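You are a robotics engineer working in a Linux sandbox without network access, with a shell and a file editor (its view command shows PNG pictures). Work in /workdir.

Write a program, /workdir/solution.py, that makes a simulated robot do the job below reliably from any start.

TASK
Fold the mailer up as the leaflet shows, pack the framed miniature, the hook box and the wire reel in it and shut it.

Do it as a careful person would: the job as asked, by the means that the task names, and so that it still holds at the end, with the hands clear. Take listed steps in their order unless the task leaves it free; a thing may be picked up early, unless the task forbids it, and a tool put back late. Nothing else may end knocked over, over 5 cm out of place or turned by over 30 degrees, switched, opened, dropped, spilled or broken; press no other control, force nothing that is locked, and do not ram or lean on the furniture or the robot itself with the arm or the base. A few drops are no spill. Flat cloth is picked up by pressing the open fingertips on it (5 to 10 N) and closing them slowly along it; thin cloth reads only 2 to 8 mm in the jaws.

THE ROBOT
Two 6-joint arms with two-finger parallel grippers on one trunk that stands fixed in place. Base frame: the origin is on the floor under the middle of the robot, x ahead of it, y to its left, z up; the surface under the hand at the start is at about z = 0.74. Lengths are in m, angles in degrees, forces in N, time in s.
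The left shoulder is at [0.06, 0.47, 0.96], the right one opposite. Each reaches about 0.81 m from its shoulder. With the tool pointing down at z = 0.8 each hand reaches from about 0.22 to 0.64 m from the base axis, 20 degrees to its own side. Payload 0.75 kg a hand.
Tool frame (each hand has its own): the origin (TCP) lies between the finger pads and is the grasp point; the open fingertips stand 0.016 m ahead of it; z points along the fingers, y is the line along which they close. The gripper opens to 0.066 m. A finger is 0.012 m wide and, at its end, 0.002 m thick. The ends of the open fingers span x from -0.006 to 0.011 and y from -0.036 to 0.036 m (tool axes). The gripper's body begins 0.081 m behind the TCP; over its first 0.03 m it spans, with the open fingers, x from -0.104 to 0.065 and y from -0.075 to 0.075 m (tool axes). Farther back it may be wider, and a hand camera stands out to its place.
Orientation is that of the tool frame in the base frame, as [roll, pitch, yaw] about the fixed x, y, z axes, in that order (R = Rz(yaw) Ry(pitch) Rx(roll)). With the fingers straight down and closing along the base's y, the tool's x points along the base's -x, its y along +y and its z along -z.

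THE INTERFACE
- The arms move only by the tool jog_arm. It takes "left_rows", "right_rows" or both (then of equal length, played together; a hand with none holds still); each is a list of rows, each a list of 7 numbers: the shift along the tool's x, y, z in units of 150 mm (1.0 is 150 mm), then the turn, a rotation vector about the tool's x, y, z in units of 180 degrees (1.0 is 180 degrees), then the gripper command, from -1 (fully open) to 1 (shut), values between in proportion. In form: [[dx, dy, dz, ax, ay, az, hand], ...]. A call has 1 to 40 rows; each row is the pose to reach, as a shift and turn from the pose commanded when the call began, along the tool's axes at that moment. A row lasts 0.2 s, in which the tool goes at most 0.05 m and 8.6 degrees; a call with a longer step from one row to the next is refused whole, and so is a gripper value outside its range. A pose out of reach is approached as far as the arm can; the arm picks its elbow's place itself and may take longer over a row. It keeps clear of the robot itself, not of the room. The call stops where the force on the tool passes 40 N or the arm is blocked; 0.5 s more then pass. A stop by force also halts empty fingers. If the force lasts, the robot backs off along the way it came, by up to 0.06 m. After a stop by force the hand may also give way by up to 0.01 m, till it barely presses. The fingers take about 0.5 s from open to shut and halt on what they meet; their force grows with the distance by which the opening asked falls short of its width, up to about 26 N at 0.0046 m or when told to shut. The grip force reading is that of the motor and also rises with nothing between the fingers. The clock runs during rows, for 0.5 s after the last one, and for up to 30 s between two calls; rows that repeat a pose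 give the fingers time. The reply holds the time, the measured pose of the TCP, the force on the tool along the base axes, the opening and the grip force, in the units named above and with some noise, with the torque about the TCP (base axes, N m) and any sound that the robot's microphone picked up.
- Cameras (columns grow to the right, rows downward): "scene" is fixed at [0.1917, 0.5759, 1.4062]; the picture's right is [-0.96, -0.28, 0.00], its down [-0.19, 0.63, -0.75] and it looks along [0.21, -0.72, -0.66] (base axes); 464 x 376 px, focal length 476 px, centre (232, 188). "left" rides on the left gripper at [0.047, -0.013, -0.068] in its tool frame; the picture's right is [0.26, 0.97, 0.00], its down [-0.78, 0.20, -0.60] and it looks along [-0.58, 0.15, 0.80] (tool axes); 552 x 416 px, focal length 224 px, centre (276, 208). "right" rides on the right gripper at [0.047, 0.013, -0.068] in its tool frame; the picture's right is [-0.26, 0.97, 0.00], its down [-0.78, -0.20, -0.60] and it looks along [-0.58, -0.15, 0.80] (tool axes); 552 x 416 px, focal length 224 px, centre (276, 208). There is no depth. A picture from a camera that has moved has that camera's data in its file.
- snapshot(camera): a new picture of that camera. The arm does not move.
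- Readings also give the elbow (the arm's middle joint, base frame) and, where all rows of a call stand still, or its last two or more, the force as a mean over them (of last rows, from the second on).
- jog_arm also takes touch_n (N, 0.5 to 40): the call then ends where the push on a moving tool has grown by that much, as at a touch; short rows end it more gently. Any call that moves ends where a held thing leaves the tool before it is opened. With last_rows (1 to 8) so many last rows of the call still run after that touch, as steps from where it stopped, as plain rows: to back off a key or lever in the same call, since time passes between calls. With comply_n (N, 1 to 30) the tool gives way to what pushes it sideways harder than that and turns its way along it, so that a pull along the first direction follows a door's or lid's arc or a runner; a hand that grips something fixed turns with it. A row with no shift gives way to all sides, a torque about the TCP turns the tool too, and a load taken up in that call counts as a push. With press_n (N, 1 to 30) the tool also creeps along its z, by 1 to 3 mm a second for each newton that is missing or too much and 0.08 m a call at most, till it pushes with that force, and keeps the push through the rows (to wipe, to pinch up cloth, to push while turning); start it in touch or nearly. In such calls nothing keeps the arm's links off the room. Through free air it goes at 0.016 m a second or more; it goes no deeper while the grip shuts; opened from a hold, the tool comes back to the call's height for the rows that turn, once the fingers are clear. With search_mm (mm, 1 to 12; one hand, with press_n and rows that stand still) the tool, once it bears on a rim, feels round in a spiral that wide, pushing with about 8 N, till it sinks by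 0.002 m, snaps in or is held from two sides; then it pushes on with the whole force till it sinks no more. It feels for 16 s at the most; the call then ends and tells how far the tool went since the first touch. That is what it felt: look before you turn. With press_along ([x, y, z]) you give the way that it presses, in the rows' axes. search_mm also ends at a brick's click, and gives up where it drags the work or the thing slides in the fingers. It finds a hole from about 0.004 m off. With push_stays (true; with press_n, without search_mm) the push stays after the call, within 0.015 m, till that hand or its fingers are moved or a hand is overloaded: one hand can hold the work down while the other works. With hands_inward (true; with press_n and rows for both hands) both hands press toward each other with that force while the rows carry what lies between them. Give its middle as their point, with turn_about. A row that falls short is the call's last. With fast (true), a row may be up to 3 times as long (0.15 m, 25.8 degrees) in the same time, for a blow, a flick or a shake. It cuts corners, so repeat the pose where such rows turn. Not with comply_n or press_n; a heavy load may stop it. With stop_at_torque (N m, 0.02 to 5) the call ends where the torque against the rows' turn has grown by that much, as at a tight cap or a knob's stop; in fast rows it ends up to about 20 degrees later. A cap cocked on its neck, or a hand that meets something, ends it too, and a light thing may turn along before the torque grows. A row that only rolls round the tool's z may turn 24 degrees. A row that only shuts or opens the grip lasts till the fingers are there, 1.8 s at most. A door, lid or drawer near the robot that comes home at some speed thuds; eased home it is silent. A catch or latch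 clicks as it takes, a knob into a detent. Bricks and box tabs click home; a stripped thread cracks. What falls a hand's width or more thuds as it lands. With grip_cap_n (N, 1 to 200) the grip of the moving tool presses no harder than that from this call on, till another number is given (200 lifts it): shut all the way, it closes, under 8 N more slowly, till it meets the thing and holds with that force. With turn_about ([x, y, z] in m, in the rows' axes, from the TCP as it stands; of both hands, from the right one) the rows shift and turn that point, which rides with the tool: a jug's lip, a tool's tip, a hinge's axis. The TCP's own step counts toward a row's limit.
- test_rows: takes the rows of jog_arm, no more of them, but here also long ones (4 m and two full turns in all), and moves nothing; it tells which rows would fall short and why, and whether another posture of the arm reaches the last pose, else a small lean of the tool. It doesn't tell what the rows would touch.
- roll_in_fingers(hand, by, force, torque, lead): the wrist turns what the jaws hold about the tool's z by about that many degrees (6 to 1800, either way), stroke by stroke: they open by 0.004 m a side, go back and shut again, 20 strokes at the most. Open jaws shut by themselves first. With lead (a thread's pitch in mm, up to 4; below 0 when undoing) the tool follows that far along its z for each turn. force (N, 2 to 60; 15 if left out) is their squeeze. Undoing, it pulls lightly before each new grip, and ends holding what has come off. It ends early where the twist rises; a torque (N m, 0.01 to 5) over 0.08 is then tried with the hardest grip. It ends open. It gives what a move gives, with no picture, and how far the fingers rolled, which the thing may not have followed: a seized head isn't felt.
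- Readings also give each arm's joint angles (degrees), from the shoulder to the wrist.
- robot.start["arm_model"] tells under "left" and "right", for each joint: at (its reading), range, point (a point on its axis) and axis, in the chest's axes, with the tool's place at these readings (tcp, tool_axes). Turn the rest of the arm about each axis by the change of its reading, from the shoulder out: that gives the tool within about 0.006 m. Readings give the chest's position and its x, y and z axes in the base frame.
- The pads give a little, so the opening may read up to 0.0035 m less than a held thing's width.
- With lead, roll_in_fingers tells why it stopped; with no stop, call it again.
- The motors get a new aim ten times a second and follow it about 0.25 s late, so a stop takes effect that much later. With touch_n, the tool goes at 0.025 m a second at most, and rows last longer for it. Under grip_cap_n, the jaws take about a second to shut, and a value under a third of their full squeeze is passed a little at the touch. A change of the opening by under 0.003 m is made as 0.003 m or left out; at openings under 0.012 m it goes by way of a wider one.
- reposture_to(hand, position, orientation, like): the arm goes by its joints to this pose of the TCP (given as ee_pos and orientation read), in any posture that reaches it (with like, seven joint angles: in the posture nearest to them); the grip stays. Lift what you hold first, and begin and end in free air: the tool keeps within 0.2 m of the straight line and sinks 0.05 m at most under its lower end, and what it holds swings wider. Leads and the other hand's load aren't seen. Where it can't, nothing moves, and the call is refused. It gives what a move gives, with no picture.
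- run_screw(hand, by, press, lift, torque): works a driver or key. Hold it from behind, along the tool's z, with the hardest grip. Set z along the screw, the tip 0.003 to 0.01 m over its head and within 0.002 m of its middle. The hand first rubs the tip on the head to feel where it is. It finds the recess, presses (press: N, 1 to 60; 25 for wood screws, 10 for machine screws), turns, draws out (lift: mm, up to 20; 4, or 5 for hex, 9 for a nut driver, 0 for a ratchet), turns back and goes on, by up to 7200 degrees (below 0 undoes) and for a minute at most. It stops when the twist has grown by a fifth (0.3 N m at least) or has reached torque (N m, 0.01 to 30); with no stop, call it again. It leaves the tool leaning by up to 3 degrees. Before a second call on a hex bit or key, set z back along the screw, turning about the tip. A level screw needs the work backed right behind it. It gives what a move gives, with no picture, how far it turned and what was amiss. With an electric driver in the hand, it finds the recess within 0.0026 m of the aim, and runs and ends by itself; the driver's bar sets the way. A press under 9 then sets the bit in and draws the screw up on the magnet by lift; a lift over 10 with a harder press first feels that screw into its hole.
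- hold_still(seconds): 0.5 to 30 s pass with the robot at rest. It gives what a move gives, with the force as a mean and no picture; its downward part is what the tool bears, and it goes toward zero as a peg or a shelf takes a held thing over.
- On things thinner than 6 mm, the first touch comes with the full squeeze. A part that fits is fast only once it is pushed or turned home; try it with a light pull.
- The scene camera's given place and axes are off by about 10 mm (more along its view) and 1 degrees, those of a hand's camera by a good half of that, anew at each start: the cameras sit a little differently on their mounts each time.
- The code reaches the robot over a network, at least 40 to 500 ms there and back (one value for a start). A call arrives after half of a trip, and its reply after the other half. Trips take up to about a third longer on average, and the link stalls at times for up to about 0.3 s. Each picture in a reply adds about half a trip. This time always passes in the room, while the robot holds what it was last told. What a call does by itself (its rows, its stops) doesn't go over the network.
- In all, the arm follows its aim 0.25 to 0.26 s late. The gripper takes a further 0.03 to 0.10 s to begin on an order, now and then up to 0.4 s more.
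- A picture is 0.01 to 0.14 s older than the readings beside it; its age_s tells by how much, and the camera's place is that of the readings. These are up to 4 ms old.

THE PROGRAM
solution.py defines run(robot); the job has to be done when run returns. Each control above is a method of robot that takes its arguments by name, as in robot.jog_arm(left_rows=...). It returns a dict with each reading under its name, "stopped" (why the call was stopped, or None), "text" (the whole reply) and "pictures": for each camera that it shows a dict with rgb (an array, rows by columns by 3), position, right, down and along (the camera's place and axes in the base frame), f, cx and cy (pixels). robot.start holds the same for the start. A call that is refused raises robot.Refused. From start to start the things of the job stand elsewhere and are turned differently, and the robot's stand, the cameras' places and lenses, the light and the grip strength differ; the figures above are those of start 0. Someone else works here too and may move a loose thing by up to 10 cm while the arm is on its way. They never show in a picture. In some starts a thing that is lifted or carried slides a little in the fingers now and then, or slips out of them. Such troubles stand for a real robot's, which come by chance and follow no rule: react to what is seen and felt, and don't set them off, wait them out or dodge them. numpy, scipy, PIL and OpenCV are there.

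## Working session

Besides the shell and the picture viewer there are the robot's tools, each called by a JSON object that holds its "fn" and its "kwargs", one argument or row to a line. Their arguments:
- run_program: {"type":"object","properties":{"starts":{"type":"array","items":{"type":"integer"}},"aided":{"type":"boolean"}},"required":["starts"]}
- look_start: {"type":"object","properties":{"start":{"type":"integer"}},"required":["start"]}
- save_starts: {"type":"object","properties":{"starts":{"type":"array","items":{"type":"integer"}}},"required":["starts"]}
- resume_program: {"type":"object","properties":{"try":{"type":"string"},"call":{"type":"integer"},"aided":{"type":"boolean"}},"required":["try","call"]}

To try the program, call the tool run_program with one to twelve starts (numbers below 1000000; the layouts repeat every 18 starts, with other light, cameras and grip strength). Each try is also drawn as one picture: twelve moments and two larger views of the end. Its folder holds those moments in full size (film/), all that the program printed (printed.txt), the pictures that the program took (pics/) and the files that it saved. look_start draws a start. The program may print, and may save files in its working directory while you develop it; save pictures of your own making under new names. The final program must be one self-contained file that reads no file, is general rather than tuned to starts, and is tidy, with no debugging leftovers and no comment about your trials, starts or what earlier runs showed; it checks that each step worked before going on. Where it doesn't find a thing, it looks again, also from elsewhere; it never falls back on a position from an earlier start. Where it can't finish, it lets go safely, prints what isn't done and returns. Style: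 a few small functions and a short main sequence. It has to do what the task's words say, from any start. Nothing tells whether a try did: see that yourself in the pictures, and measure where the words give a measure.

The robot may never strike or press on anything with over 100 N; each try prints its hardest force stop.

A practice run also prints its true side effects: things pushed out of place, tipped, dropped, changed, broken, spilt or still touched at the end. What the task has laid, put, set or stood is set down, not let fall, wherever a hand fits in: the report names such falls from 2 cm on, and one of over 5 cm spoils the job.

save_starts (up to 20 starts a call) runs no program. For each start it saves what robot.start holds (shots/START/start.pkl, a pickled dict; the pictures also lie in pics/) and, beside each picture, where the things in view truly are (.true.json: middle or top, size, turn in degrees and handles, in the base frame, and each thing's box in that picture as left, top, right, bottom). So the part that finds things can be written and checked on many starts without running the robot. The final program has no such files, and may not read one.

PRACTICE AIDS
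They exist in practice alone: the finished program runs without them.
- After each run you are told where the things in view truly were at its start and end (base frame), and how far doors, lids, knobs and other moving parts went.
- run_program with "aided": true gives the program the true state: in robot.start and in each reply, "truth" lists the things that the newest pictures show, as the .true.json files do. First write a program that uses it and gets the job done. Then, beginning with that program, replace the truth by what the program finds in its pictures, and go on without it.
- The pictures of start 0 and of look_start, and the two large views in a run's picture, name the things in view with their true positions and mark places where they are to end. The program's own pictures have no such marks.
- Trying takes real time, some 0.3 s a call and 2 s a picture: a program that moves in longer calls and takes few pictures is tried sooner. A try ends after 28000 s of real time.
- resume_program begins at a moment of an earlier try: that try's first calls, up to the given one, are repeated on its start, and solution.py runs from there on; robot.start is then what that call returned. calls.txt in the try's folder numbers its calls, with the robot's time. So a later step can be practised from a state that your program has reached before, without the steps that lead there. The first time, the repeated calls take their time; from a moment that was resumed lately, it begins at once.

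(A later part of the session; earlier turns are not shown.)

```bash
cd /workdir && cat src/p2*.py
```

```text
# ---------------------------------------------------------------- seeing

def rim(outline):
    """Points about 5 mm apart on an anticlockwise outline, and the outward normal at each."""
    points, normals = [], []
    for a, b in zip(outline, np.roll(outline, -1, 0)):
        n = max(1, round(np.linalg.norm(b - a) / 5))
        points += [a + (b - a) * (i + 0.5) / n for i in range(n)]
        normals += [np.cross(unit(b - a), Z)] * n
    return np.array(points), np.array(normals)


RIMS = {name: rim(panel.outline) for name, panel in PANELS.items()}


def slab(spot, points, normals, thickness, R, t):
    """A flat piece in the base frame: its rim points, their normals, and the way from them to one face."""
    axes, origin = placed(spot)
    R = axes @ R
    return np.array([points @ R.T + axes @ t + origin, normals @ R.T, 0 * points + thickness / 2 * R[:, 2]])


def mailer_slabs(spot, angles):
    return [slab(spot, *RIMS[name], CARD, *frame) for name, frame in panel_frames(angles).items()]


def balanced(rgb):
    """The picture without its colour cast, judged by the green table."""
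    pixels = cv2.resize(rgb, None, fx=0.25, fy=0.25, interpolation=cv2.INTER_AREA).reshape(-1, 3)
    felt = pixels[(pixels[:, 1] > 1.05 * pixels[:, ::2].max(1)) & (pixels[:, 1] > 60)]
    if len(felt) < 200:
        return rgb
    return rgb * np.float32(vec(0.318, 0.377, 0.305) / np.median(felt / felt.sum(1)[:, None], 0))


class View:
    """A picture from a hand camera."""

    def __init__(self, arm, picture):
        self.arm, self.f, self.middle = arm, picture['f'], vec(picture['cx'], picture['cy']) - 0.5
        eye, axes = camera_pose(picture)
        R = axes @ arm.mount[1].T
        self.q = inverse(arm.side, eye - R @ arm.mount[0], R)
        self.loads, self.rgb = loads(self.q), balanced(picture['rgb'].astype('f4'))
        self.place()

    def place(self):
        """Work out where the camera was, by the arm's present calibration."""
        arm = self.arm
        p, R = forward(arm.side, self.q + arm.offset + arm.bend * self.loads)
        self.eye, self.axes = p - arm.shift + R @ arm.lens[0], R @ arm.lens[1]

    def depth(self, points):
        return (points - self.eye) @ self.axes[:, 2]

    def project(self, points):
        local = (points - self.eye) @ self.axes
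        return local[:, :2] / np.maximum(local[:, 2:], 1) * self.f + self.middle

    def on_plane(self, pixels, height):
        rays = np.c_[(pixels - self.middle) / self.f, np.ones(len(pixels))] @ self.axes.T
        return self.eye + rays * (TABLE + height - self.eye[2]) / np.minimum(rays[:, 2:], -0.05)

    def silhouette(self, slabs, shrink=1):
        mask = np.zeros(np.array(self.rgb.shape[:2]) // shrink, 'u1')
        for points, _, half in slabs:
            corners = np.vstack([points + half, points - half])
            pixels = self.project(corners[self.depth(corners) > 15])
            if len(pixels) > 2:
                cv2.fillConvexPoly(mask, cv2.convexHull(np.int32(((pixels + 0.5) / shrink - 0.5) * 16)), 1, shift=4)
        return mask

    @cached_property
    def colours(self):
        """For each kind of surface, the pixels that may show it."""
        soft = cv2.GaussianBlur(self.rgb, (0, 0), 1)
        total = soft.sum(2) + 10
        red, green, blue = np.moveaxis(soft, 2, 0) / total
        ruddy, yellow, dark = red - green, green - blue, total < 0.36 * np.percentile(total, 70)
        kinds = {'table': (ruddy < -0.025) & (yellow > 0.025) & (yellow < 0.13),
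                 'card': 2 * ruddy + yellow > 0.15,
                 'framed miniature': (ruddy > -0.025) & (ruddy < 0.5 * yellow) & (yellow > 0.14) | (total > 560) & (ruddy < 0.025),
                 'hook box': (ruddy + yellow < -0.1) & (yellow < -0.04),
                 'wire reel': (ruddy > 0.15) & (yellow < 0.4 * ruddy)}
        return {kind: pixels & ~dark for kind, pixels in kinds.items()} | {'dark': dark}

    @cached_property
    def card_votes(self):
        """At half size: above zero on card, below on what lies behind it, zero on the fingers and on the brown floor."""
        votes = np.select([self.colours[kind] for kind in ('dark', 'card', 'table')], [0, 1, -1], -0.5).astype('f4')
        votes = cv2.resize(votes, None, fx=0.5, fy=0.5, interpolation=cv2.INTER_AREA)
        pixels = 2 * np.argwhere(votes > 0)[:, ::-1]
        votes[votes > 0] *= self.on_plane(pixels, 0)[:, 0] > TABLE_FRONT
        return votes

    def find_edges(self, slabs, reach):
        """Pair the slabs' visible outline with edges in the picture: rim index, face, pixel and normal of each pair."""
        points, normals, half = np.concatenate(slabs, 1)
        pixels = self.project(points)
        along = self.project(points + np.cross(normals, half) / np.linalg.norm(half, axis=1)[:, None]) - pixels
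        across = along[:, ::-1] * [1, -1] / (np.linalg.norm(along, axis=1)[:, None] + 1e-9)
        out, face = (np.sign(np.sum((self.project(points + d) - pixels) * across, 1))[:, None] for d in (normals, half))
        across, face = across * out, face * out
        pixels, mask = self.project(points + face * half), self.silhouette(slabs)
        inside = (self.depth(points) > 30) & np.all((pixels > 6) & (pixels < np.array(mask.shape[::-1]) - 7), 1)
        index = np.flatnonzero(inside)
        for offset in (2, 5):
            index = index[mask[tuple(np.int32(pixels[index] + offset * across[index] + 0.5).T[::-1])] == 0]
        if not len(index):
            return index, face[index], pixels[index], across[index]
        pixels, across, steps = pixels[index], across[index], np.arange(-reach - 3, reach + 3.1, 0.5)
        lines = [(pixels + k * across[:, ::-1] * [1, -1])[:, None] + steps[:, None] * across[:, None] for k in (-1, 0, 1)]
        profile = sum(cv2.remap(self.rgb, line.astype('f4'), None, cv2.INTER_LINEAR, borderMode=cv2.BORDER_REPLICATE)
                      for line in lines) / 3
        signal, fits = card_step(profile)
        drop = sum(signal[:, 6 - k:-6 - k] - signal[:, 6 + k:k - 6] for k in (1, 2, 3)) / 3
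        before, at, after = drop[:, :-2], drop[:, 1:-1], drop[:, 2:]
        merit = np.where(fits[:, 1:-1] & (at >= before) & (at > after) & (at > 5), at / (1 + (steps[7:-7] / reach) ** 2), 0)
        best = np.arange(len(index)), merit.argmax(1)
        shift = steps[7:-7][best[1]] + (before - after)[best] / 4 / np.minimum((before + after - 2 * at)[best], -1e-6)
        good = merit[best] > 0
        return index[good], face[index[good]], (pixels + shift[:, None] * across)[good], across[good]


def card_step(profile):
    """Card is warmer in colour than the table and the leaflet, and these are not as dark as the fingers."""
    signal, total = profile @ vec(1, -0.6, -0.4), profile.sum(2) + 10
    warmth = signal / total
    inner, outer = np.s_[:, :-12], np.s_[:, 12:]
    return signal, (warmth[inner] - warmth[outer] > 0.045) & (warmth[inner] > 0.03) & (total[outer] > 0.3 * total[inner])


def fit(views, shape, start, spread, reaches, extra=lambda: []):
    """Adjust the values that shape() turns into slabs till their outline lies on the pictures' edges.

    Gives the values and the number of rim points that then lie on an edge.
    """
    def misfit(values):
        points, _, half = np.concatenate(shape(values), 1)
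        return np.concatenate([np.sum((view.project(points[i] + face * half[i]) - pixels) * across, 1) + view.arm.blur
                               for view, (i, face, pixels, across) in zip(views, pairs)] + [extra()])

    values = start
    for reach in reaches:
        slabs = shape(values)
        pairs = [view.find_edges(slabs, reach) for view in views]
        miss = left = misfit(values)
        slope = np.array([(misfit(values + nudge / 100) - miss) * 100 for nudge in np.diag(spread)])
        for scale in reach * vec(1, 0.5, 0.3, 0.2, 0.2, 0.2):
            weighed = slope / (1 + (left / scale) ** 2)
            change = -np.linalg.solve(weighed @ slope.T + np.eye(len(start)), weighed @ miss + (values - start) / spread)
            left = miss + change @ slope
        values = values + change * spread
    return values, np.sum(abs(misfit(values)) < 1)


def climb(score, values, steps, scales):
    """Pattern search for the highest score; gives the score and the values."""
    best = score(values)
    for scale in scales:
        moved = True
        while moved:
            moved = False
            for move in scale * np.vstack([np.diag(steps), -np.diag(steps)]):
                trial = score(values + move)
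                if trial > best:
                    best, values, moved = trial, values + move, True
    return best, values


def snap(arm):
    arm.job.wait(0.5)
    return View(arm, arm.job.robot.snapshot(camera=arm.name)['pictures'][arm.name])


def cover(views, spot, angles):
    """How well the mailer's silhouette covers the card in these pictures."""
    slabs = mailer_slabs(spot, angles)
    return sum(np.sum(view.card_votes * view.silhouette(slabs, 2)) for view in views)


def search_mailer(views, spot, angles):
    """Roughly where the mailer is, even if far from that spot."""
    return max((climb(lambda spot: cover(views, spot, angles), spot + turn * Z, vec(4, 4, 1.5), (8, 4, 2, 1))
                for turn in (0, -30, 30)), key=lambda r: r[0])[1]


def fit_mailer(views, spot, angles, expected):
    """The spot, the bends and the support that pictures give, if the expected bends may or may not have come about."""
    changed = list(expected)

    def search(start):
        def score(values):
            return cover(views, values[:3], angles | dict(zip(changed, values[3:]))) - np.sum(abs(values - start) / steps) * 4

        steps = np.r_[1, 1, 0.5, [4] * len(changed)]
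        return climb(score, start, steps, (8, 4, 2, 1))

    starts = [np.r_[spot, [guess[name] for name in changed]] for guess in (expected, angles)[:1 + bool(expected)]]
    values = max(map(search, starts), key=lambda r: r[0])[1]
    bent = changed + [name for name in PANELS if angles[name] and name not in changed]
    start = np.r_[values, [angles[name] for name in bent[len(changed):]]]
    spread = np.r_[2, 2, 1, [3] * len(changed), [1] * (len(bent) - len(changed))]
    values, support = fit(views, lambda values: mailer_slabs(values[:3], angles | dict(zip(bent, values[3:]))), start, spread,
                          (8, 5, 3, 3))
    return values[:3], angles | dict(zip(bent, values[3:])), support


def more_views(arm):
    """Ever more pictures of the mailer, from this hand's parking place on; the lid is seen well only from the side."""
    views = [snap(arm)]
    if 'lid' not in arm.job.expected:
        yield views
    for x, y, z, tilt, spin in ((0, 230, 175, 15, 90), (-40, 150, 210, 20, 35)):
        arm.travel(vec(x, y * arm.side, z), arm.hand(tilt, 10, spin * arm.side), OPEN)
        views.append(snap(arm))
        arm.park()
        yield views


def look(arm):
    """Bring the mailer's spot and bends up to date; if they don't fit, search widely, and doubt every bend."""
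    job = arm.job
    for views in more_views(arm):
        for wide in False, True:
            spot = search_mailer(views, job.spot, job.angles | job.expected) if wide else job.spot
            doubted = {name: angle for name, angle in job.angles.items() if angle and wide and len(views) > 1}
            spot, angles, support = fit_mailer(views, spot, job.angles, doubted | job.expected)
            if support >= 45 + 60 * len(views):
                job.spot, job.angles, job.expected = spot, angles, {}
                return
    raise Trouble('the mailer is not in sight')


# ---------------------------------------------------------------- calibration

FINGERTIP_CORNERS = np.array([[8, -33, 16], [-2.2, -33, 16], [8, 33, 16], [-2.2, 33, 16]])


def fingertip_pixels(arm, view):
    local = (FINGERTIP_CORNERS - arm.lens[0]) @ arm.lens[1]
    return local[:, :2] / local[:, 2:] * view.f + view.middle


def calibration_poses(arm, count=14):
    """Varied poses, like those of the work, from which the camera sees the flat blank."""
    random, poses, (axes, origin) = np.random.default_rng(1), [], placed(arm.job.spot)
    for _ in range(4000):
        spin = np.linspace(-50, 130, count)[len(poses)] + random.uniform(-25, 25)
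        R = arm.hand(random.uniform(0, 50), random.uniform(-15, 35), spin * arm.side)
        sight = R @ vec(-0.3, 0.05 * arm.side, 0.95)
        target = vec(30, 30 * arm.side, 0) + random.normal(0, 25, 3) * [1, 1, 0]
        p = target - sight * random.uniform(160, 300) + R @ (TIP - arm.lens[0])
        q, forwards = arm.joints(p, R), [(axes @ (p - d * R[:, 2]) + origin)[0] for d in (0, 135)]
        if sight[2] < -0.55 and p[2] > 60 and p[0] < 130 and min(forwards) > 260 and joint_room(q) > 8 and abs(q[3]) < 2.1:
            poses.append((p, R))
            if len(poses) == count:
                break
    return poses


def overview(arm):
    """Pictures of this arm's side of the table; the hand ends well clear of the mailer."""
    for x, y, lean, spin in ((500, 270, 5, 0), (480, 320, 0, -70), (330, 330, 0, 0), (400, 400, 0, 20)):
        arm.travel(*arm.in_frame(vec(x, y * arm.side, TABLE + 210), arm.hand(10, lean, spin * arm.side)), OPEN)
        yield snap(arm)


def find_fingertips(views):
    """The pixels of FINGERTIP_CORNERS: the dark fingers are all that the pictures have in common."""
    grey = cv2.GaussianBlur(np.percentile([view.rgb.mean(2) for view in views], 60, 0).astype('f4'), (0, 0), 0.7)
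    level = np.mean(np.percentile(grey[100:300], (10, 60)))
    near = np.ones((9, 9))
    level = np.where(cv2.morphologyEx(np.uint8(grey < level), cv2.MORPH_GRADIENT, near),
                     (cv2.dilate(grey, near) + cv2.erode(grey, near)) / 2, level)
    dark = np.uint8(cv2.resize(grey - level, None, fx=4, fy=4) < 0)
    labels = cv2.connectedComponents(cv2.morphologyEx(dark, cv2.MORPH_OPEN, near))[1]
    corners = []
    for side, columns in ((1, np.s_[:480]), (-1, np.s_[-480:])):
        finger_mask = np.uint8(labels == np.bincount(labels[800:1520, columns].ravel())[1:].argmax() + 1)
        contour = max(cv2.findContours(finger_mask, cv2.RETR_EXTERNAL, cv2.CHAIN_APPROX_NONE)[0], key=len)
        contour = (contour[::4 * side, 0] + 0.5) / 4 - 0.5
        contour = np.roll(contour, 90 - np.argmax(contour @ [0.6 * side, -0.8]), 0)
        knee = 40 + np.argmax(abs((contour[40:90] - contour[90]) @ ((contour[40] - contour[90])[::-1] * [1, -1])))
        lines = []
        for stretch in contour[95:135], contour[knee + 3:87], contour[knee - 40:knee - 3]:
            du, dv, u, v = cv2.fitLine(stretch.astype('f4'), cv2.DIST_HUBER, 0, 0.01, 0.01).ravel()
            lines.append(np.cross([u, v, 1], [u + du, v + dv, 1]))
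        corners += [np.cross(line, lines[1]) for line in lines[::2]]
    return np.array([corner[:2] / corner[2] for corner in corners])


def align(arm, views, spot):
    """A rough start for calibrate: the blank's spot and the wrist's offsets by which its silhouettes fit best."""
    def errors(wrist):
        return np.r_[0, 0, 0, wrist, 0 * ARM_SPREAD[6:]]

    def score(values):
        arm.calibrate(errors(values[3:]))
        for view in views:
            view.place()
        return cover(views, values[:3], {})

    values = climb(score, np.r_[spot, 0, 0, 0], vec(4, 4, 1.5, 0.7, 0.7, 0.7), (6, 3, 1.5, 0.7))[1]
    return np.r_[values[:3], errors(values[3:])]


def calibrate(views, tips, start, reaches):
    """Fit the blank's spot and the errors of the arms in tips, which gives each one's fingertip pixels."""
    def shape(values):
        for arm, own in zip(tips, values[3:].reshape(len(tips), -1)):
            arm.calibrate(own)
        for view in views:
            view.place()
        return [slab(values[:3], *RIMS[name], CARD, np.eye(3), Z * CARD / 2) for name in PANELS]

    def extra():
        return np.repeat([fingertip_pixels(arm, views[0]) - pixels for arm, pixels in tips.items()], 20)

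    return fit(views, shape, start, np.r_[50, 50, 10, np.tile(ARM_SPREAD, len(tips))], reaches, extra=extra)


# ---------------------------------------------------------------- finding things

def oblong(length, width):
    return np.array([[1, 1, 0], [-1, 1, 0], [-1, -1, 0], [1, -1, 0]]) * vec(length, width, 0) / 2


# A thing is gripped across its y. The lean keeps the hand clear of lid and front wall at the thing's place in the box.
Thing = namedtuple('Thing', 'outline width height place lean')
THINGS = {'framed miniature': Thing(oblong(84, 58), 58, 16, (3, 34), 17),
          'hook box': Thing(oblong(38, 55), 55, 17, (31, -35), 30),
          'wire reel': Thing(np.array([[*polar(22, a), 0] for a in range(0, 360, 10)]), 44, 17, (-17, -38), 3)}


def thing_slabs(name, spot):
    thing = THINGS[name]
    return [slab(spot, *rim(thing.outline), thing.height, np.eye(3), Z * thing.height / 2)]


def in_box(job, spot):
    return np.all(abs(job.left.in_frame(placed(spot)[1])[0]) < (BASE_X, EAR_Y, 1))


def spot_thing(view, name):
    """Where the thing lies, if this picture shows all of it; of a place in the box, only that it is there."""
    thing, colours = THINGS[name], view.colours
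    votes = np.select([colours[kind] for kind in (name, 'dark', 'table')], [1, 0, -1], 0.6).astype('f4')
    patches = cv2.findContours(cv2.morphologyEx(np.uint8(colours[name]), cv2.MORPH_CLOSE, np.ones((5, 5))), cv2.RETR_EXTERNAL,
                               cv2.CHAIN_APPROX_NONE)[0]
    area, found = cv2.contourArea(thing.outline[:, :2].astype('f4')), []
    for patch in sorted(patches, key=len)[-8:]:
        points = view.on_plane(patch[:, 0], thing.height)
        middle, size, yaw = cv2.minAreaRect(points[:, :2].astype('f4'))
        if not 0.3 < size[0] * size[1] / area < 2.5 or np.linalg.norm(points[0] - view.eye) > 450:
            continue
        if in_box(view.arm.job, (*middle, 0)):
            found += [(0.36, vec(*middle, 0))] if cv2.contourArea(patch) > 60 else []
            continue
        score, spot = max((climb(lambda spot: np.sum(votes * view.silhouette(thing_slabs(name, spot))), vec(*middle, yaw + turn),
                                 vec(1, 1, 2), (4, 2, 1, 0.5)) for turn in (0, 90)), key=lambda r: r[0])
        inside = view.silhouette(thing_slabs(name, spot))
        ring = cv2.dilate(inside, np.ones((11, 11))) > cv2.dilate(inside, np.ones((5, 5)))
        if not ring[[0, -1]].any() and not ring[:, [0, -1]].any() and colours['table'][ring].mean() > 0.5:
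            found.append((score / inside.sum(), spot))
    match, spot = max(found, key=lambda r: r[0], default=(0, None))
    return spot if match >= 0.35 else None


CELL, MAP_CORNER = 4, vec(100, -700)


def map_table(views, spot):
    """A grid over the base frame's x and y that marks the bare table, the air before it and the flat blank at that spot."""
    cells = np.stack(np.mgrid[:200, :350], 2) * CELL + MAP_CORNER
    points = np.c_[cells.reshape(-1, 2), np.full(200 * 350, TABLE)]
    votes = np.zeros((200, 350), 'f4')
    for view in views:
        near = (view.depth(points) > 30) & (np.linalg.norm(points - view.eye, axis=1) < 3 * (view.eye[2] - TABLE))
        pixels = np.where(near[:, None], view.project(points), -9).reshape(200, 350, 2).astype('f4')
        bare = np.select([view.colours['dark'], view.colours['table']], [0, 1], -0.6).astype('f4')
        votes += cv2.remap(bare, pixels, None, cv2.INTER_NEAREST)
    free = np.uint8(votes > 0)
    for points, normals, _ in mailer_slabs(spot, {}):
        cv2.fillPoly(free, [np.int32(((points + 12 * normals)[:, :2] - MAP_CORNER) / CELL + 0.5)[:, ::-1]], 1)
    free[:(TABLE_FRONT + 20 - int(MAP_CORNER[0])) // CELL] = 1
    return cv2.medianBlur(free, 3)


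def room_map(free):
    """For each cell, how far the nearest obstacle is; below zero inside one."""
    return CELL * (cv2.distanceTransform(free, cv2.DIST_L2, 5) - cv2.distanceTransform(1 - free, cv2.DIST_L2, 5))


def room_at(room, points):
    """The room round points of the base frame; there is more higher up, for the leaflet leans back."""
    cells = np.clip(np.int32((points[:, :2] - MAP_CORNER) / CELL + 0.5), 0, np.array(room.shape) - 1)
    return room[tuple(cells.T)] + 0.45 * (points[:, 2] - TABLE)
```

```bash
cd /workdir && cat src/p3*.py
```

```text
# ---------------------------------------------------------------- holding

def finger(p, R, gap, sign, force=(0, 0, 0)):
    """The waypoint that puts one fingertip (the one toward sign * tool y) at p."""
    return p - sign * gap / 2 * R[:, 1], R, gap, force


def press(arm, p, R, force, gap=0):
    """Come from above and press on something with the fingertips."""
    arm.travel(vec(p[0], p[1], 125), R, gap)
    arm.go((p + 12 * Z,))
    arm.go((p,), (p, R, gap, -force * Z), step=5)
    if abs(arm.lag()[2]) > 7:
        raise Trouble('the fingertips do not rest where they should')


def hold_base(arm, x=-2, y=25, lean=6, tilt=24):
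    p = vec(x, y * arm.side, CARD)
    press(arm, p, arm.hand(tilt, arm.lean_to_reach(p, tilt, lean)), 17)


def pinch(arm, p, R, thickness, force=0):
    """Come along the fingers and take an upright piece of card between the pads; p is the grasp point."""
    p = p + 8 * R[:, 2]
    arm.travel(p - 70 * R[:, 2], R, thickness + 34)
    arm.go((p,), step=12)
    arm.jaws(thickness + 7)
    arm.jaws(0)
    if not thickness - 2.2 < arm.width < thickness + 3:
        raise Trouble('no card between the fingers')
    if force:
        arm.go((p, R, 0, -force * Z))


def let_go(arm):
    if arm.width > 1 or not arm.push.any():
        arm.draw_back(70, max(arm.gap, 34) if arm.width > 1 else None)
    arm.park()


# ---------------------------------------------------------------- folding

def lift_flap(arm, hinge, radius, top, creep=0):
    """Raise a flap that lies flat by pushing on its edge with the outer finger; it keeps part of the bend."""
    s, lean = arm.side, arm.lean_to_reach(hinge + arm.side * Y * (0.8 * radius - 33), 9)

    def at(r, angle, force=0, down=0, tilt=9):
        out = vec(0, *polar(1, angle) * (s, 1))
        return finger(hinge + r * out + lean / 12 * Z, arm.hand(tilt, lean), OPEN, s, -force * out - down * Z)

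    p, R = at(radius + 7, 0)[:2]
    arm.travel(p + 100 * Z, R, OPEN)
    arm.go((p + 8 * Z,))
    arm.go((p,), at(radius + 7, 0, 0, 5), at(radius, 0, 7, 5), step=3)
    # The fingertip keeps its hold only if it sits right down in the corner between the edge and the table.
    for force, down in ((0, 10), (9, 10), (9, 0)):
        arm.go(at(radius, 0, force, down))
    arm.go(*[at(radius - creep * a / top, a, 9) for a in np.linspace(0, top, 6)[1:]], step=3)
    arm.job.wait(3)
    arm.go(*[at(radius + 8, a) for a in (top, 0.6 * top, 0.3 * top)], at(radius + 8, 4, tilt=30), step=6)


def over_bend(arm, arc, start, top):
    """Follow an arc of waypoints to the top angle, let the crease set, and ease off."""
    arm.go(*[arc(a) for a in np.linspace(start, top, 11)], step=8)
    arm.job.wait(6)
    arm.go(*[arc(a) for a in np.linspace(top, 75, 6)[1:]], step=10)


def fold_back_ear(arm):
    s, hinge = arm.side, vec(80, arm.side * EAR_Y, 0)
    leans = [arm.lean_to_reach(hinge + vec(0, y * s, z), tilt) for y, z, tilt in ((5, 0, 32), (-50, 20, 20))]

    def arc(a):
        y, z = polar(36, a) + polar(CARD / 2, a - 90)
        R = arm.hand(np.interp(a, [45, 100], [32, 20]), np.interp(a, [15, 100], leans))
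        return finger(hinge + vec(0, s * y, z + CARD / 2), R, np.interp(a, [70, 110], [OPEN, 30]), s)

    p, R = finger(hinge + vec(0, 56 * s, 3 + leans[0] / 12), arm.hand(32, leans[0]), OPEN, s)[:2]
    if arm.job.angles[arm.name + ' back ear'] < 10:
        lift_flap(arm, hinge, 48, 40)
    else:
        arm.travel(p + 100 * Z, R, OPEN)
    arm.go((p, R), (p - 16 * s * Y,), step=5)
    over_bend(arm, arc, 15, 158)
    arm.park()


def ear_grasp(arm, back, lean, swing=0):
    """The grasp on a back ear when the back wall stands at that angle and the base is swung up about its front edge."""
    turn = rot(Y, -swing)
    x, z = polar(45, back + 38)
    R = turn @ arm.hand(0, lean)
    return vec(-BASE_X, 0, CARD / 2) + turn @ vec(2 * BASE_X + x, arm.side * EAR_Y, z), R


def steer_back_wall(arm, lean, *stages):
    """With an ear in the fingers, go through (back wall angle, swing) pairs; lean is the hand's with the wall flat."""
    ways = []
    for a, b in zip(stages, stages[1:]):
        for back, swing in np.linspace(a, b, 7)[1:]:
            p, R = ear_grasp(arm, back, lean + back, swing)
            ways.append((p + 8 * R[:, 2], R))
    arm.go(*ways, step=7)


def better_spot(job, angles):
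    """The spot nearest to WORK_SPOT to which the blank, so bent, can slide without touching anything."""
    room = room_map(job.table)
    points = np.concatenate(mailer_slabs((0, 0, 0), angles), 1)[0, ::3] - TABLE * Z
    points = np.vstack([points, [(0, y, 0) for y in (-255, 255)]])

    def score(spot):
        path = map(placed, np.linspace(job.spot, spot, 7)[1:])
        tight = sum(max(0, 12 - room_at(room, points @ axes.T + origin).min()) for axes, origin in path)
        return -np.linalg.norm((spot - WORK_SPOT) * (3, 1, 4)) - 5 * tight

    return max((climb(score, start, vec(3, 3, 1), (8, 4, 2, 1)) for start in (job.spot, vec(*WORK_SPOT))), key=lambda r: r[0])[1]


def slide_to(arm, spot):
    """Slide the mailer, which this hand holds, to another spot on the table."""
    job, (p, R) = arm.job, arm.pose(arm.goal)
    path = map(placed, np.linspace(job.spot, spot, 7)[1:])
    arm.go(*[(*arm.in_frame(axes @ p + origin, axes @ R), None, arm.push) for axes, origin in path], step=10)
    job.spot = vec(*spot)


def drag_blank(arm):
    """Press the flat blank with both open fingertips and draw it nearer."""
    p = vec(0, 0, CARD)
    press(arm, p, arm.hand(0, arm.lean_to_reach(p, 0)), 7, OPEN)
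    slide_to(arm, better_spot(arm.job, {}))
    arm.park()


def take_back_ear(arm):
    """Gives the lean that the hand would have with the back wall flat."""
    back = arm.job.angles['back']
    lean = arm.lean_to_reach(ear_grasp(arm, back, 0)[0], 0, -14)
    pinch(arm, *ear_grasp(arm, back, lean), CARD)
    return lean - back


def bend_back_wall(arm, top):
    lean = take_back_ear(arm)
    steer_back_wall(arm, lean, (arm.job.angles['back'], 0), (top, 0))
    arm.job.wait(5)
    steer_back_wall(arm, lean, (top, 0), (0.57 * top, 0))
    let_go(arm)


def start_front_wall(arm):
    """The front wall lies too near the robot to be lifted: it is held down, and the rest is swung up instead."""
    other, back = arm.job.other(arm), arm.job.angles['back']
    lean = take_back_ear(arm)
    press(other, vec(-95, 25 * other.side, CARD), other.hand(15, 3, -90 * other.side), 16)
    steer_back_wall(arm, lean, (back, 0), (back - 6, 62))
    arm.job.wait(5)
    steer_back_wall(arm, lean, (back - 6, 62), (back, 31))
    other.draw_back(110)
    other.park()
    steer_back_wall(arm, lean, (back, 31), (back, 0))
    let_go(arm)


def fold_front_wall(arm):
    def arc(a):
        x, z = polar(50, a) + polar(CARD / 2, a - 90)
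        R = arm.hand(np.interp(a, [50, 100], [0, 20]), np.interp(a, [60, 110], [14, 0]), 90 * arm.side)
        return finger(vec(-BASE_X - x, 62 * arm.side, z + CARD / 2), R, np.interp(a, [60, 110], [OPEN, 14]), -arm.side)

    start = max(8, arm.job.angles['front'] - 24)
    p, R = arc(start)[:2]
    arm.travel(p + vec(-10, 0, 90), R, OPEN)
    arm.go((p + vec(-10, 0, 3),))
    over_bend(arm, arc, start, 149)
    arm.park()


def start_side_flap(arm):
    lift_flap(arm, vec(-2, 169 * arm.side, 0), 65, 62, creep=2)
    arm.park()


def front_grasp(arm, angle):
    x, z = polar(48, angle)
    return vec(-BASE_X - x, 55 * arm.side, z + CARD / 2), rot(Y, angle - 90) @ arm.hand(18, 0, 90 * arm.side)


def steer_front_wall(arm, angle):
    p, R = front_grasp(arm, angle)
    arm.go((p + 8 * R[:, 2], R, 0, arm.push), (p + 8 * R[:, 2], R, 0, -10 * Z), step=4)
    arm.job.angles['front'] = angle


def hold_front_wall(arm):
    """Hold the wall just short of upright, so that its ears swing in clear of the base."""
    pinch(arm, *front_grasp(arm, arm.job.angles['front']), CARD)
    steer_front_wall(arm, 83)


def fold_front_ear(arm):
    s = arm.side
    R = arm.hand(8, arm.lean_to_reach(vec(-35, 70 * s, 36), 8, 2))

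    def arc(a):
        y, x = polar(34, a) + polar(12, a - 90)
        return vec(x - 58, s * (EAR_Y + y), 36), R, 0

    arm.travel(arc(-20)[0] + 85 * Z, R, 0)
    arm.go(arc(-20))
    over_bend(arm, arc, 0, 158)
    arm.park()


def raise_back_wall(arm):
    """The hand keeps its hold, for the wall would spring back."""
    steer_back_wall(arm, take_back_ear(arm), (arm.job.angles['back'], 0), (90, 0))
    arm.job.angles['back'] = 89


def raise_side_wall(arm):
    s = arm.side
    lean = arm.lean_to_reach(vec(-2, 200 * s, 20), 30)

    def at(y, z, tilt, least=0):
        return finger(vec(-2, s * y, z), arm.hand(tilt, max(least, lean)), OPEN, s)

    arm.travel(*at(245, 100, 30)[:3])
    arm.go(at(243, 3, 30))
    path = [at(222, 8, 30), at(208, 27, 28), at(188, 46, 25), at(150, 68, 16, 8), at(115, 84, 8, 21), at(82, 82, 4, 24)]
    arm.go(*path, step=8)
    arm.job.wait(4)
    arm.go(path[4], path[3], at(175, 95, 5, 20), at(180, 140, 0, 20), step=10)


def crease_wall_top(arm):
    """Press the inner wall down right beside the wall top, or only the inner wall's own crease would bend."""
    R = arm.hand(5, 18, 90 * arm.side)

    def at(y, z, inward=0, down=0):
        return vec(-2, arm.side * y, z), R, 0, vec(0, -arm.side * inward, -down)

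    arm.travel(*at(185, 130)[:3])
    arm.go(at(175, 55))
    arm.go(at(106, 77), at(103, 73), at(102, 68, 4, 6), at(100, 66.5, 8, 10), at(99, 66.5, 10, 14), at(99, 66.5, 10, 19), step=4)
    arm.job.wait(5)
    arm.go(at(100, 72), at(135, 80), at(175, 75), at(185, 130), step=12)


def roll_wall(arm):
    """Roll the inner wall over between the jaws, pinch the double wall and stroke down till the tabs click home."""
    s, job, R = arm.side, arm.job, arm.hand(0, 24)

    def outer(y, z, gap, tilt, lean=24):
        return finger(vec(-2, s * y, z), arm.hand(tilt, lean), gap, s)

    def middle(y, z, down=0):
        return vec(-2, s * y, z), R, None, -down * Z

    lean = arm.lean_to_reach(vec(-2, 170 * s, 60), 20, 12)
    arm.travel(*outer(240, 110, OPEN, 20, lean)[:3])
    arm.go(outer(235, 46, OPEN, 20, lean))
    arm.go(outer(177, 54, OPEN, 20, max(lean, 16)), outer(137, 50, OPEN, 20, 23), outer(120, 50, 56, 20), outer(104, 51, 46, 20),
           outer(104, 43, 40, 14), outer(104, 32, 36, 6), outer(105, 20, 34, 0), step=6)
    for gap, y, z in ((25, 91, 21), (17, 95, 24), (8, 98.5, 28)):
        arm.go(middle(y, z), step=4)
        arm.jaws(gap)
    job.heard = ''
    for down in (14, 20, 24):
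        arm.go(middle(WALL_Y, 28), middle(WALL_Y, 20, down), step=2)
        job.wait(1)
        if 'click' in job.heard:
            break
        arm.go(middle(WALL_Y, arm.pose()[0][2]))
        arm.jaws(13)
        arm.go(middle(WALL_Y - 0.5, 28), step=4)
        arm.jaws(8)
    z = arm.pose()[0][2]
    arm.go(middle(WALL_Y, z, 8))
    arm.jaws(0)
    arm.go(middle(WALL_Y, z, 10))
    return 'click' in job.heard


def press_wall_top(arm):
    p = vec(0, arm.side * (WALL_Y + 0.5), WALL_HEIGHT)
    R = arm.hand(45, arm.lean_to_reach(p, 45, 10))
    arm.travel(p - 60 * R[:, 2], R, 0)
    arm.go((p + 10 * Z,))
    arm.go((p,), (p, R, 0, -13 * Z), step=4)


# ---------------------------------------------------------------- the lid

def crease_tuck(arm):
    """Pinch the upright tuck flap at its corner and turn it about its crease."""
    hinge = LID_HINGE + LID_LENGTH * Z
    R = arm.hand(68, 0, -90 * arm.side)
    p = vec(0, 72 * arm.side, 36)
    pinch(arm, hinge + p, R, CARD)

    def arc(a):
        return hinge + rot(Y, -a) @ (p + 8 * R[:, 2]), rot(Y, -a) @ R

    arm.go(*[arc(a) for a in np.linspace(0, 100, 11)[1:]], step=8)
    arm.job.wait(4)
    arm.go(*[arc(a) for a in np.linspace(100, 60, 5)[1:]], step=8)
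    let_go(arm)


def fold_wing(arm):
    s = arm.side

    def arc(a):
        y, x = polar(36, a) + polar(np.interp(a, [0, 60], [8, 3]), a - 90)
        R = arm.hand(50, np.interp(a, [0, 60, 160], [-12, 0, 30]))
        return vec(BASE_X - x, s * (LID_Y + y), 100), R, 0

    p, R = arc(-22)[:2]
    arm.travel(p + vec(0, 70 * s, 70), R, 0)
    arm.go((p + vec(0, 45 * s, 0),), arc(-22))
    over_bend(arm, arc, 0, 166)
    arm.draw_back(70)
    arm.park()


def on_lid(arm, lid, back=20):
    """A point on the lid's outer face, so far back from the tuck flap's crease."""
    return LID_HINGE + rot(Y, -lid) @ vec(CARD / 2, 15 * arm.side, LID_LENGTH - back)


def tip_lid(arm):
    """Push the lid over from behind, so that it rests leaning over the box."""
    R = arm.hand(18, 0, 90 * arm.side)
    arm.travel(on_lid(arm, -18) + 110 * Z, R, 0)
    arm.go((on_lid(arm, -18),))
    arm.go(*[(on_lid(arm, a),) for a in np.linspace(-10, 66, 9)], step=8)
    arm.job.wait(5)
    arm.go(*[(on_lid(arm, a),) for a in (50, 35, 20)], (on_lid(arm, 20) + 70 * Z,), step=12)
    arm.park()


def shut_lid(arm):
    """Cradle the lid's front edge between the fingers, squeeze the tuck flap in behind the front wall, and press."""
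    s, start = arm.side, max(arm.job.angles['lid'] + 5, 42)

    def push(lid, lean, gap=OPEN, down=0):
        return finger(on_lid(arm, lid), arm.hand(12, lean, 90 * s), gap, s, -down * Z)

    def cradle(lid, tuck):
        across = on_lid(arm, lid) - on_lid(arm, lid, 0) - rot(Y, -lid) @ (rot(Y, -tuck) @ vec(CARD / 2, 0, 38) - X * CARD / 2)
        return push(lid, np.degrees(np.arctan2(across[2], across[0])), np.linalg.norm(across))

    p, R, gap, _ = cradle(start, 45)
    arm.travel(p + 60 * Z, R, gap)
    arm.go((p,), step=8)
    arm.go(*[cradle(start, tuck) for tuck in (65, 80, 95, 110, 122)], step=3)
    arm.go(*[cradle(lid, 122 - max(0, lid - 60)) for lid in np.linspace(start, 68, 4)[1:]], step=5)
    arm.go(push(70, 35, 55), push(74, 10), push(80, -10), push(90, -14), push(92, -14, down=3), step=5)
    arm.job.wait(12)
    arm.go(push(85, -14), push(70, -14), step=4)
    arm.park()
```

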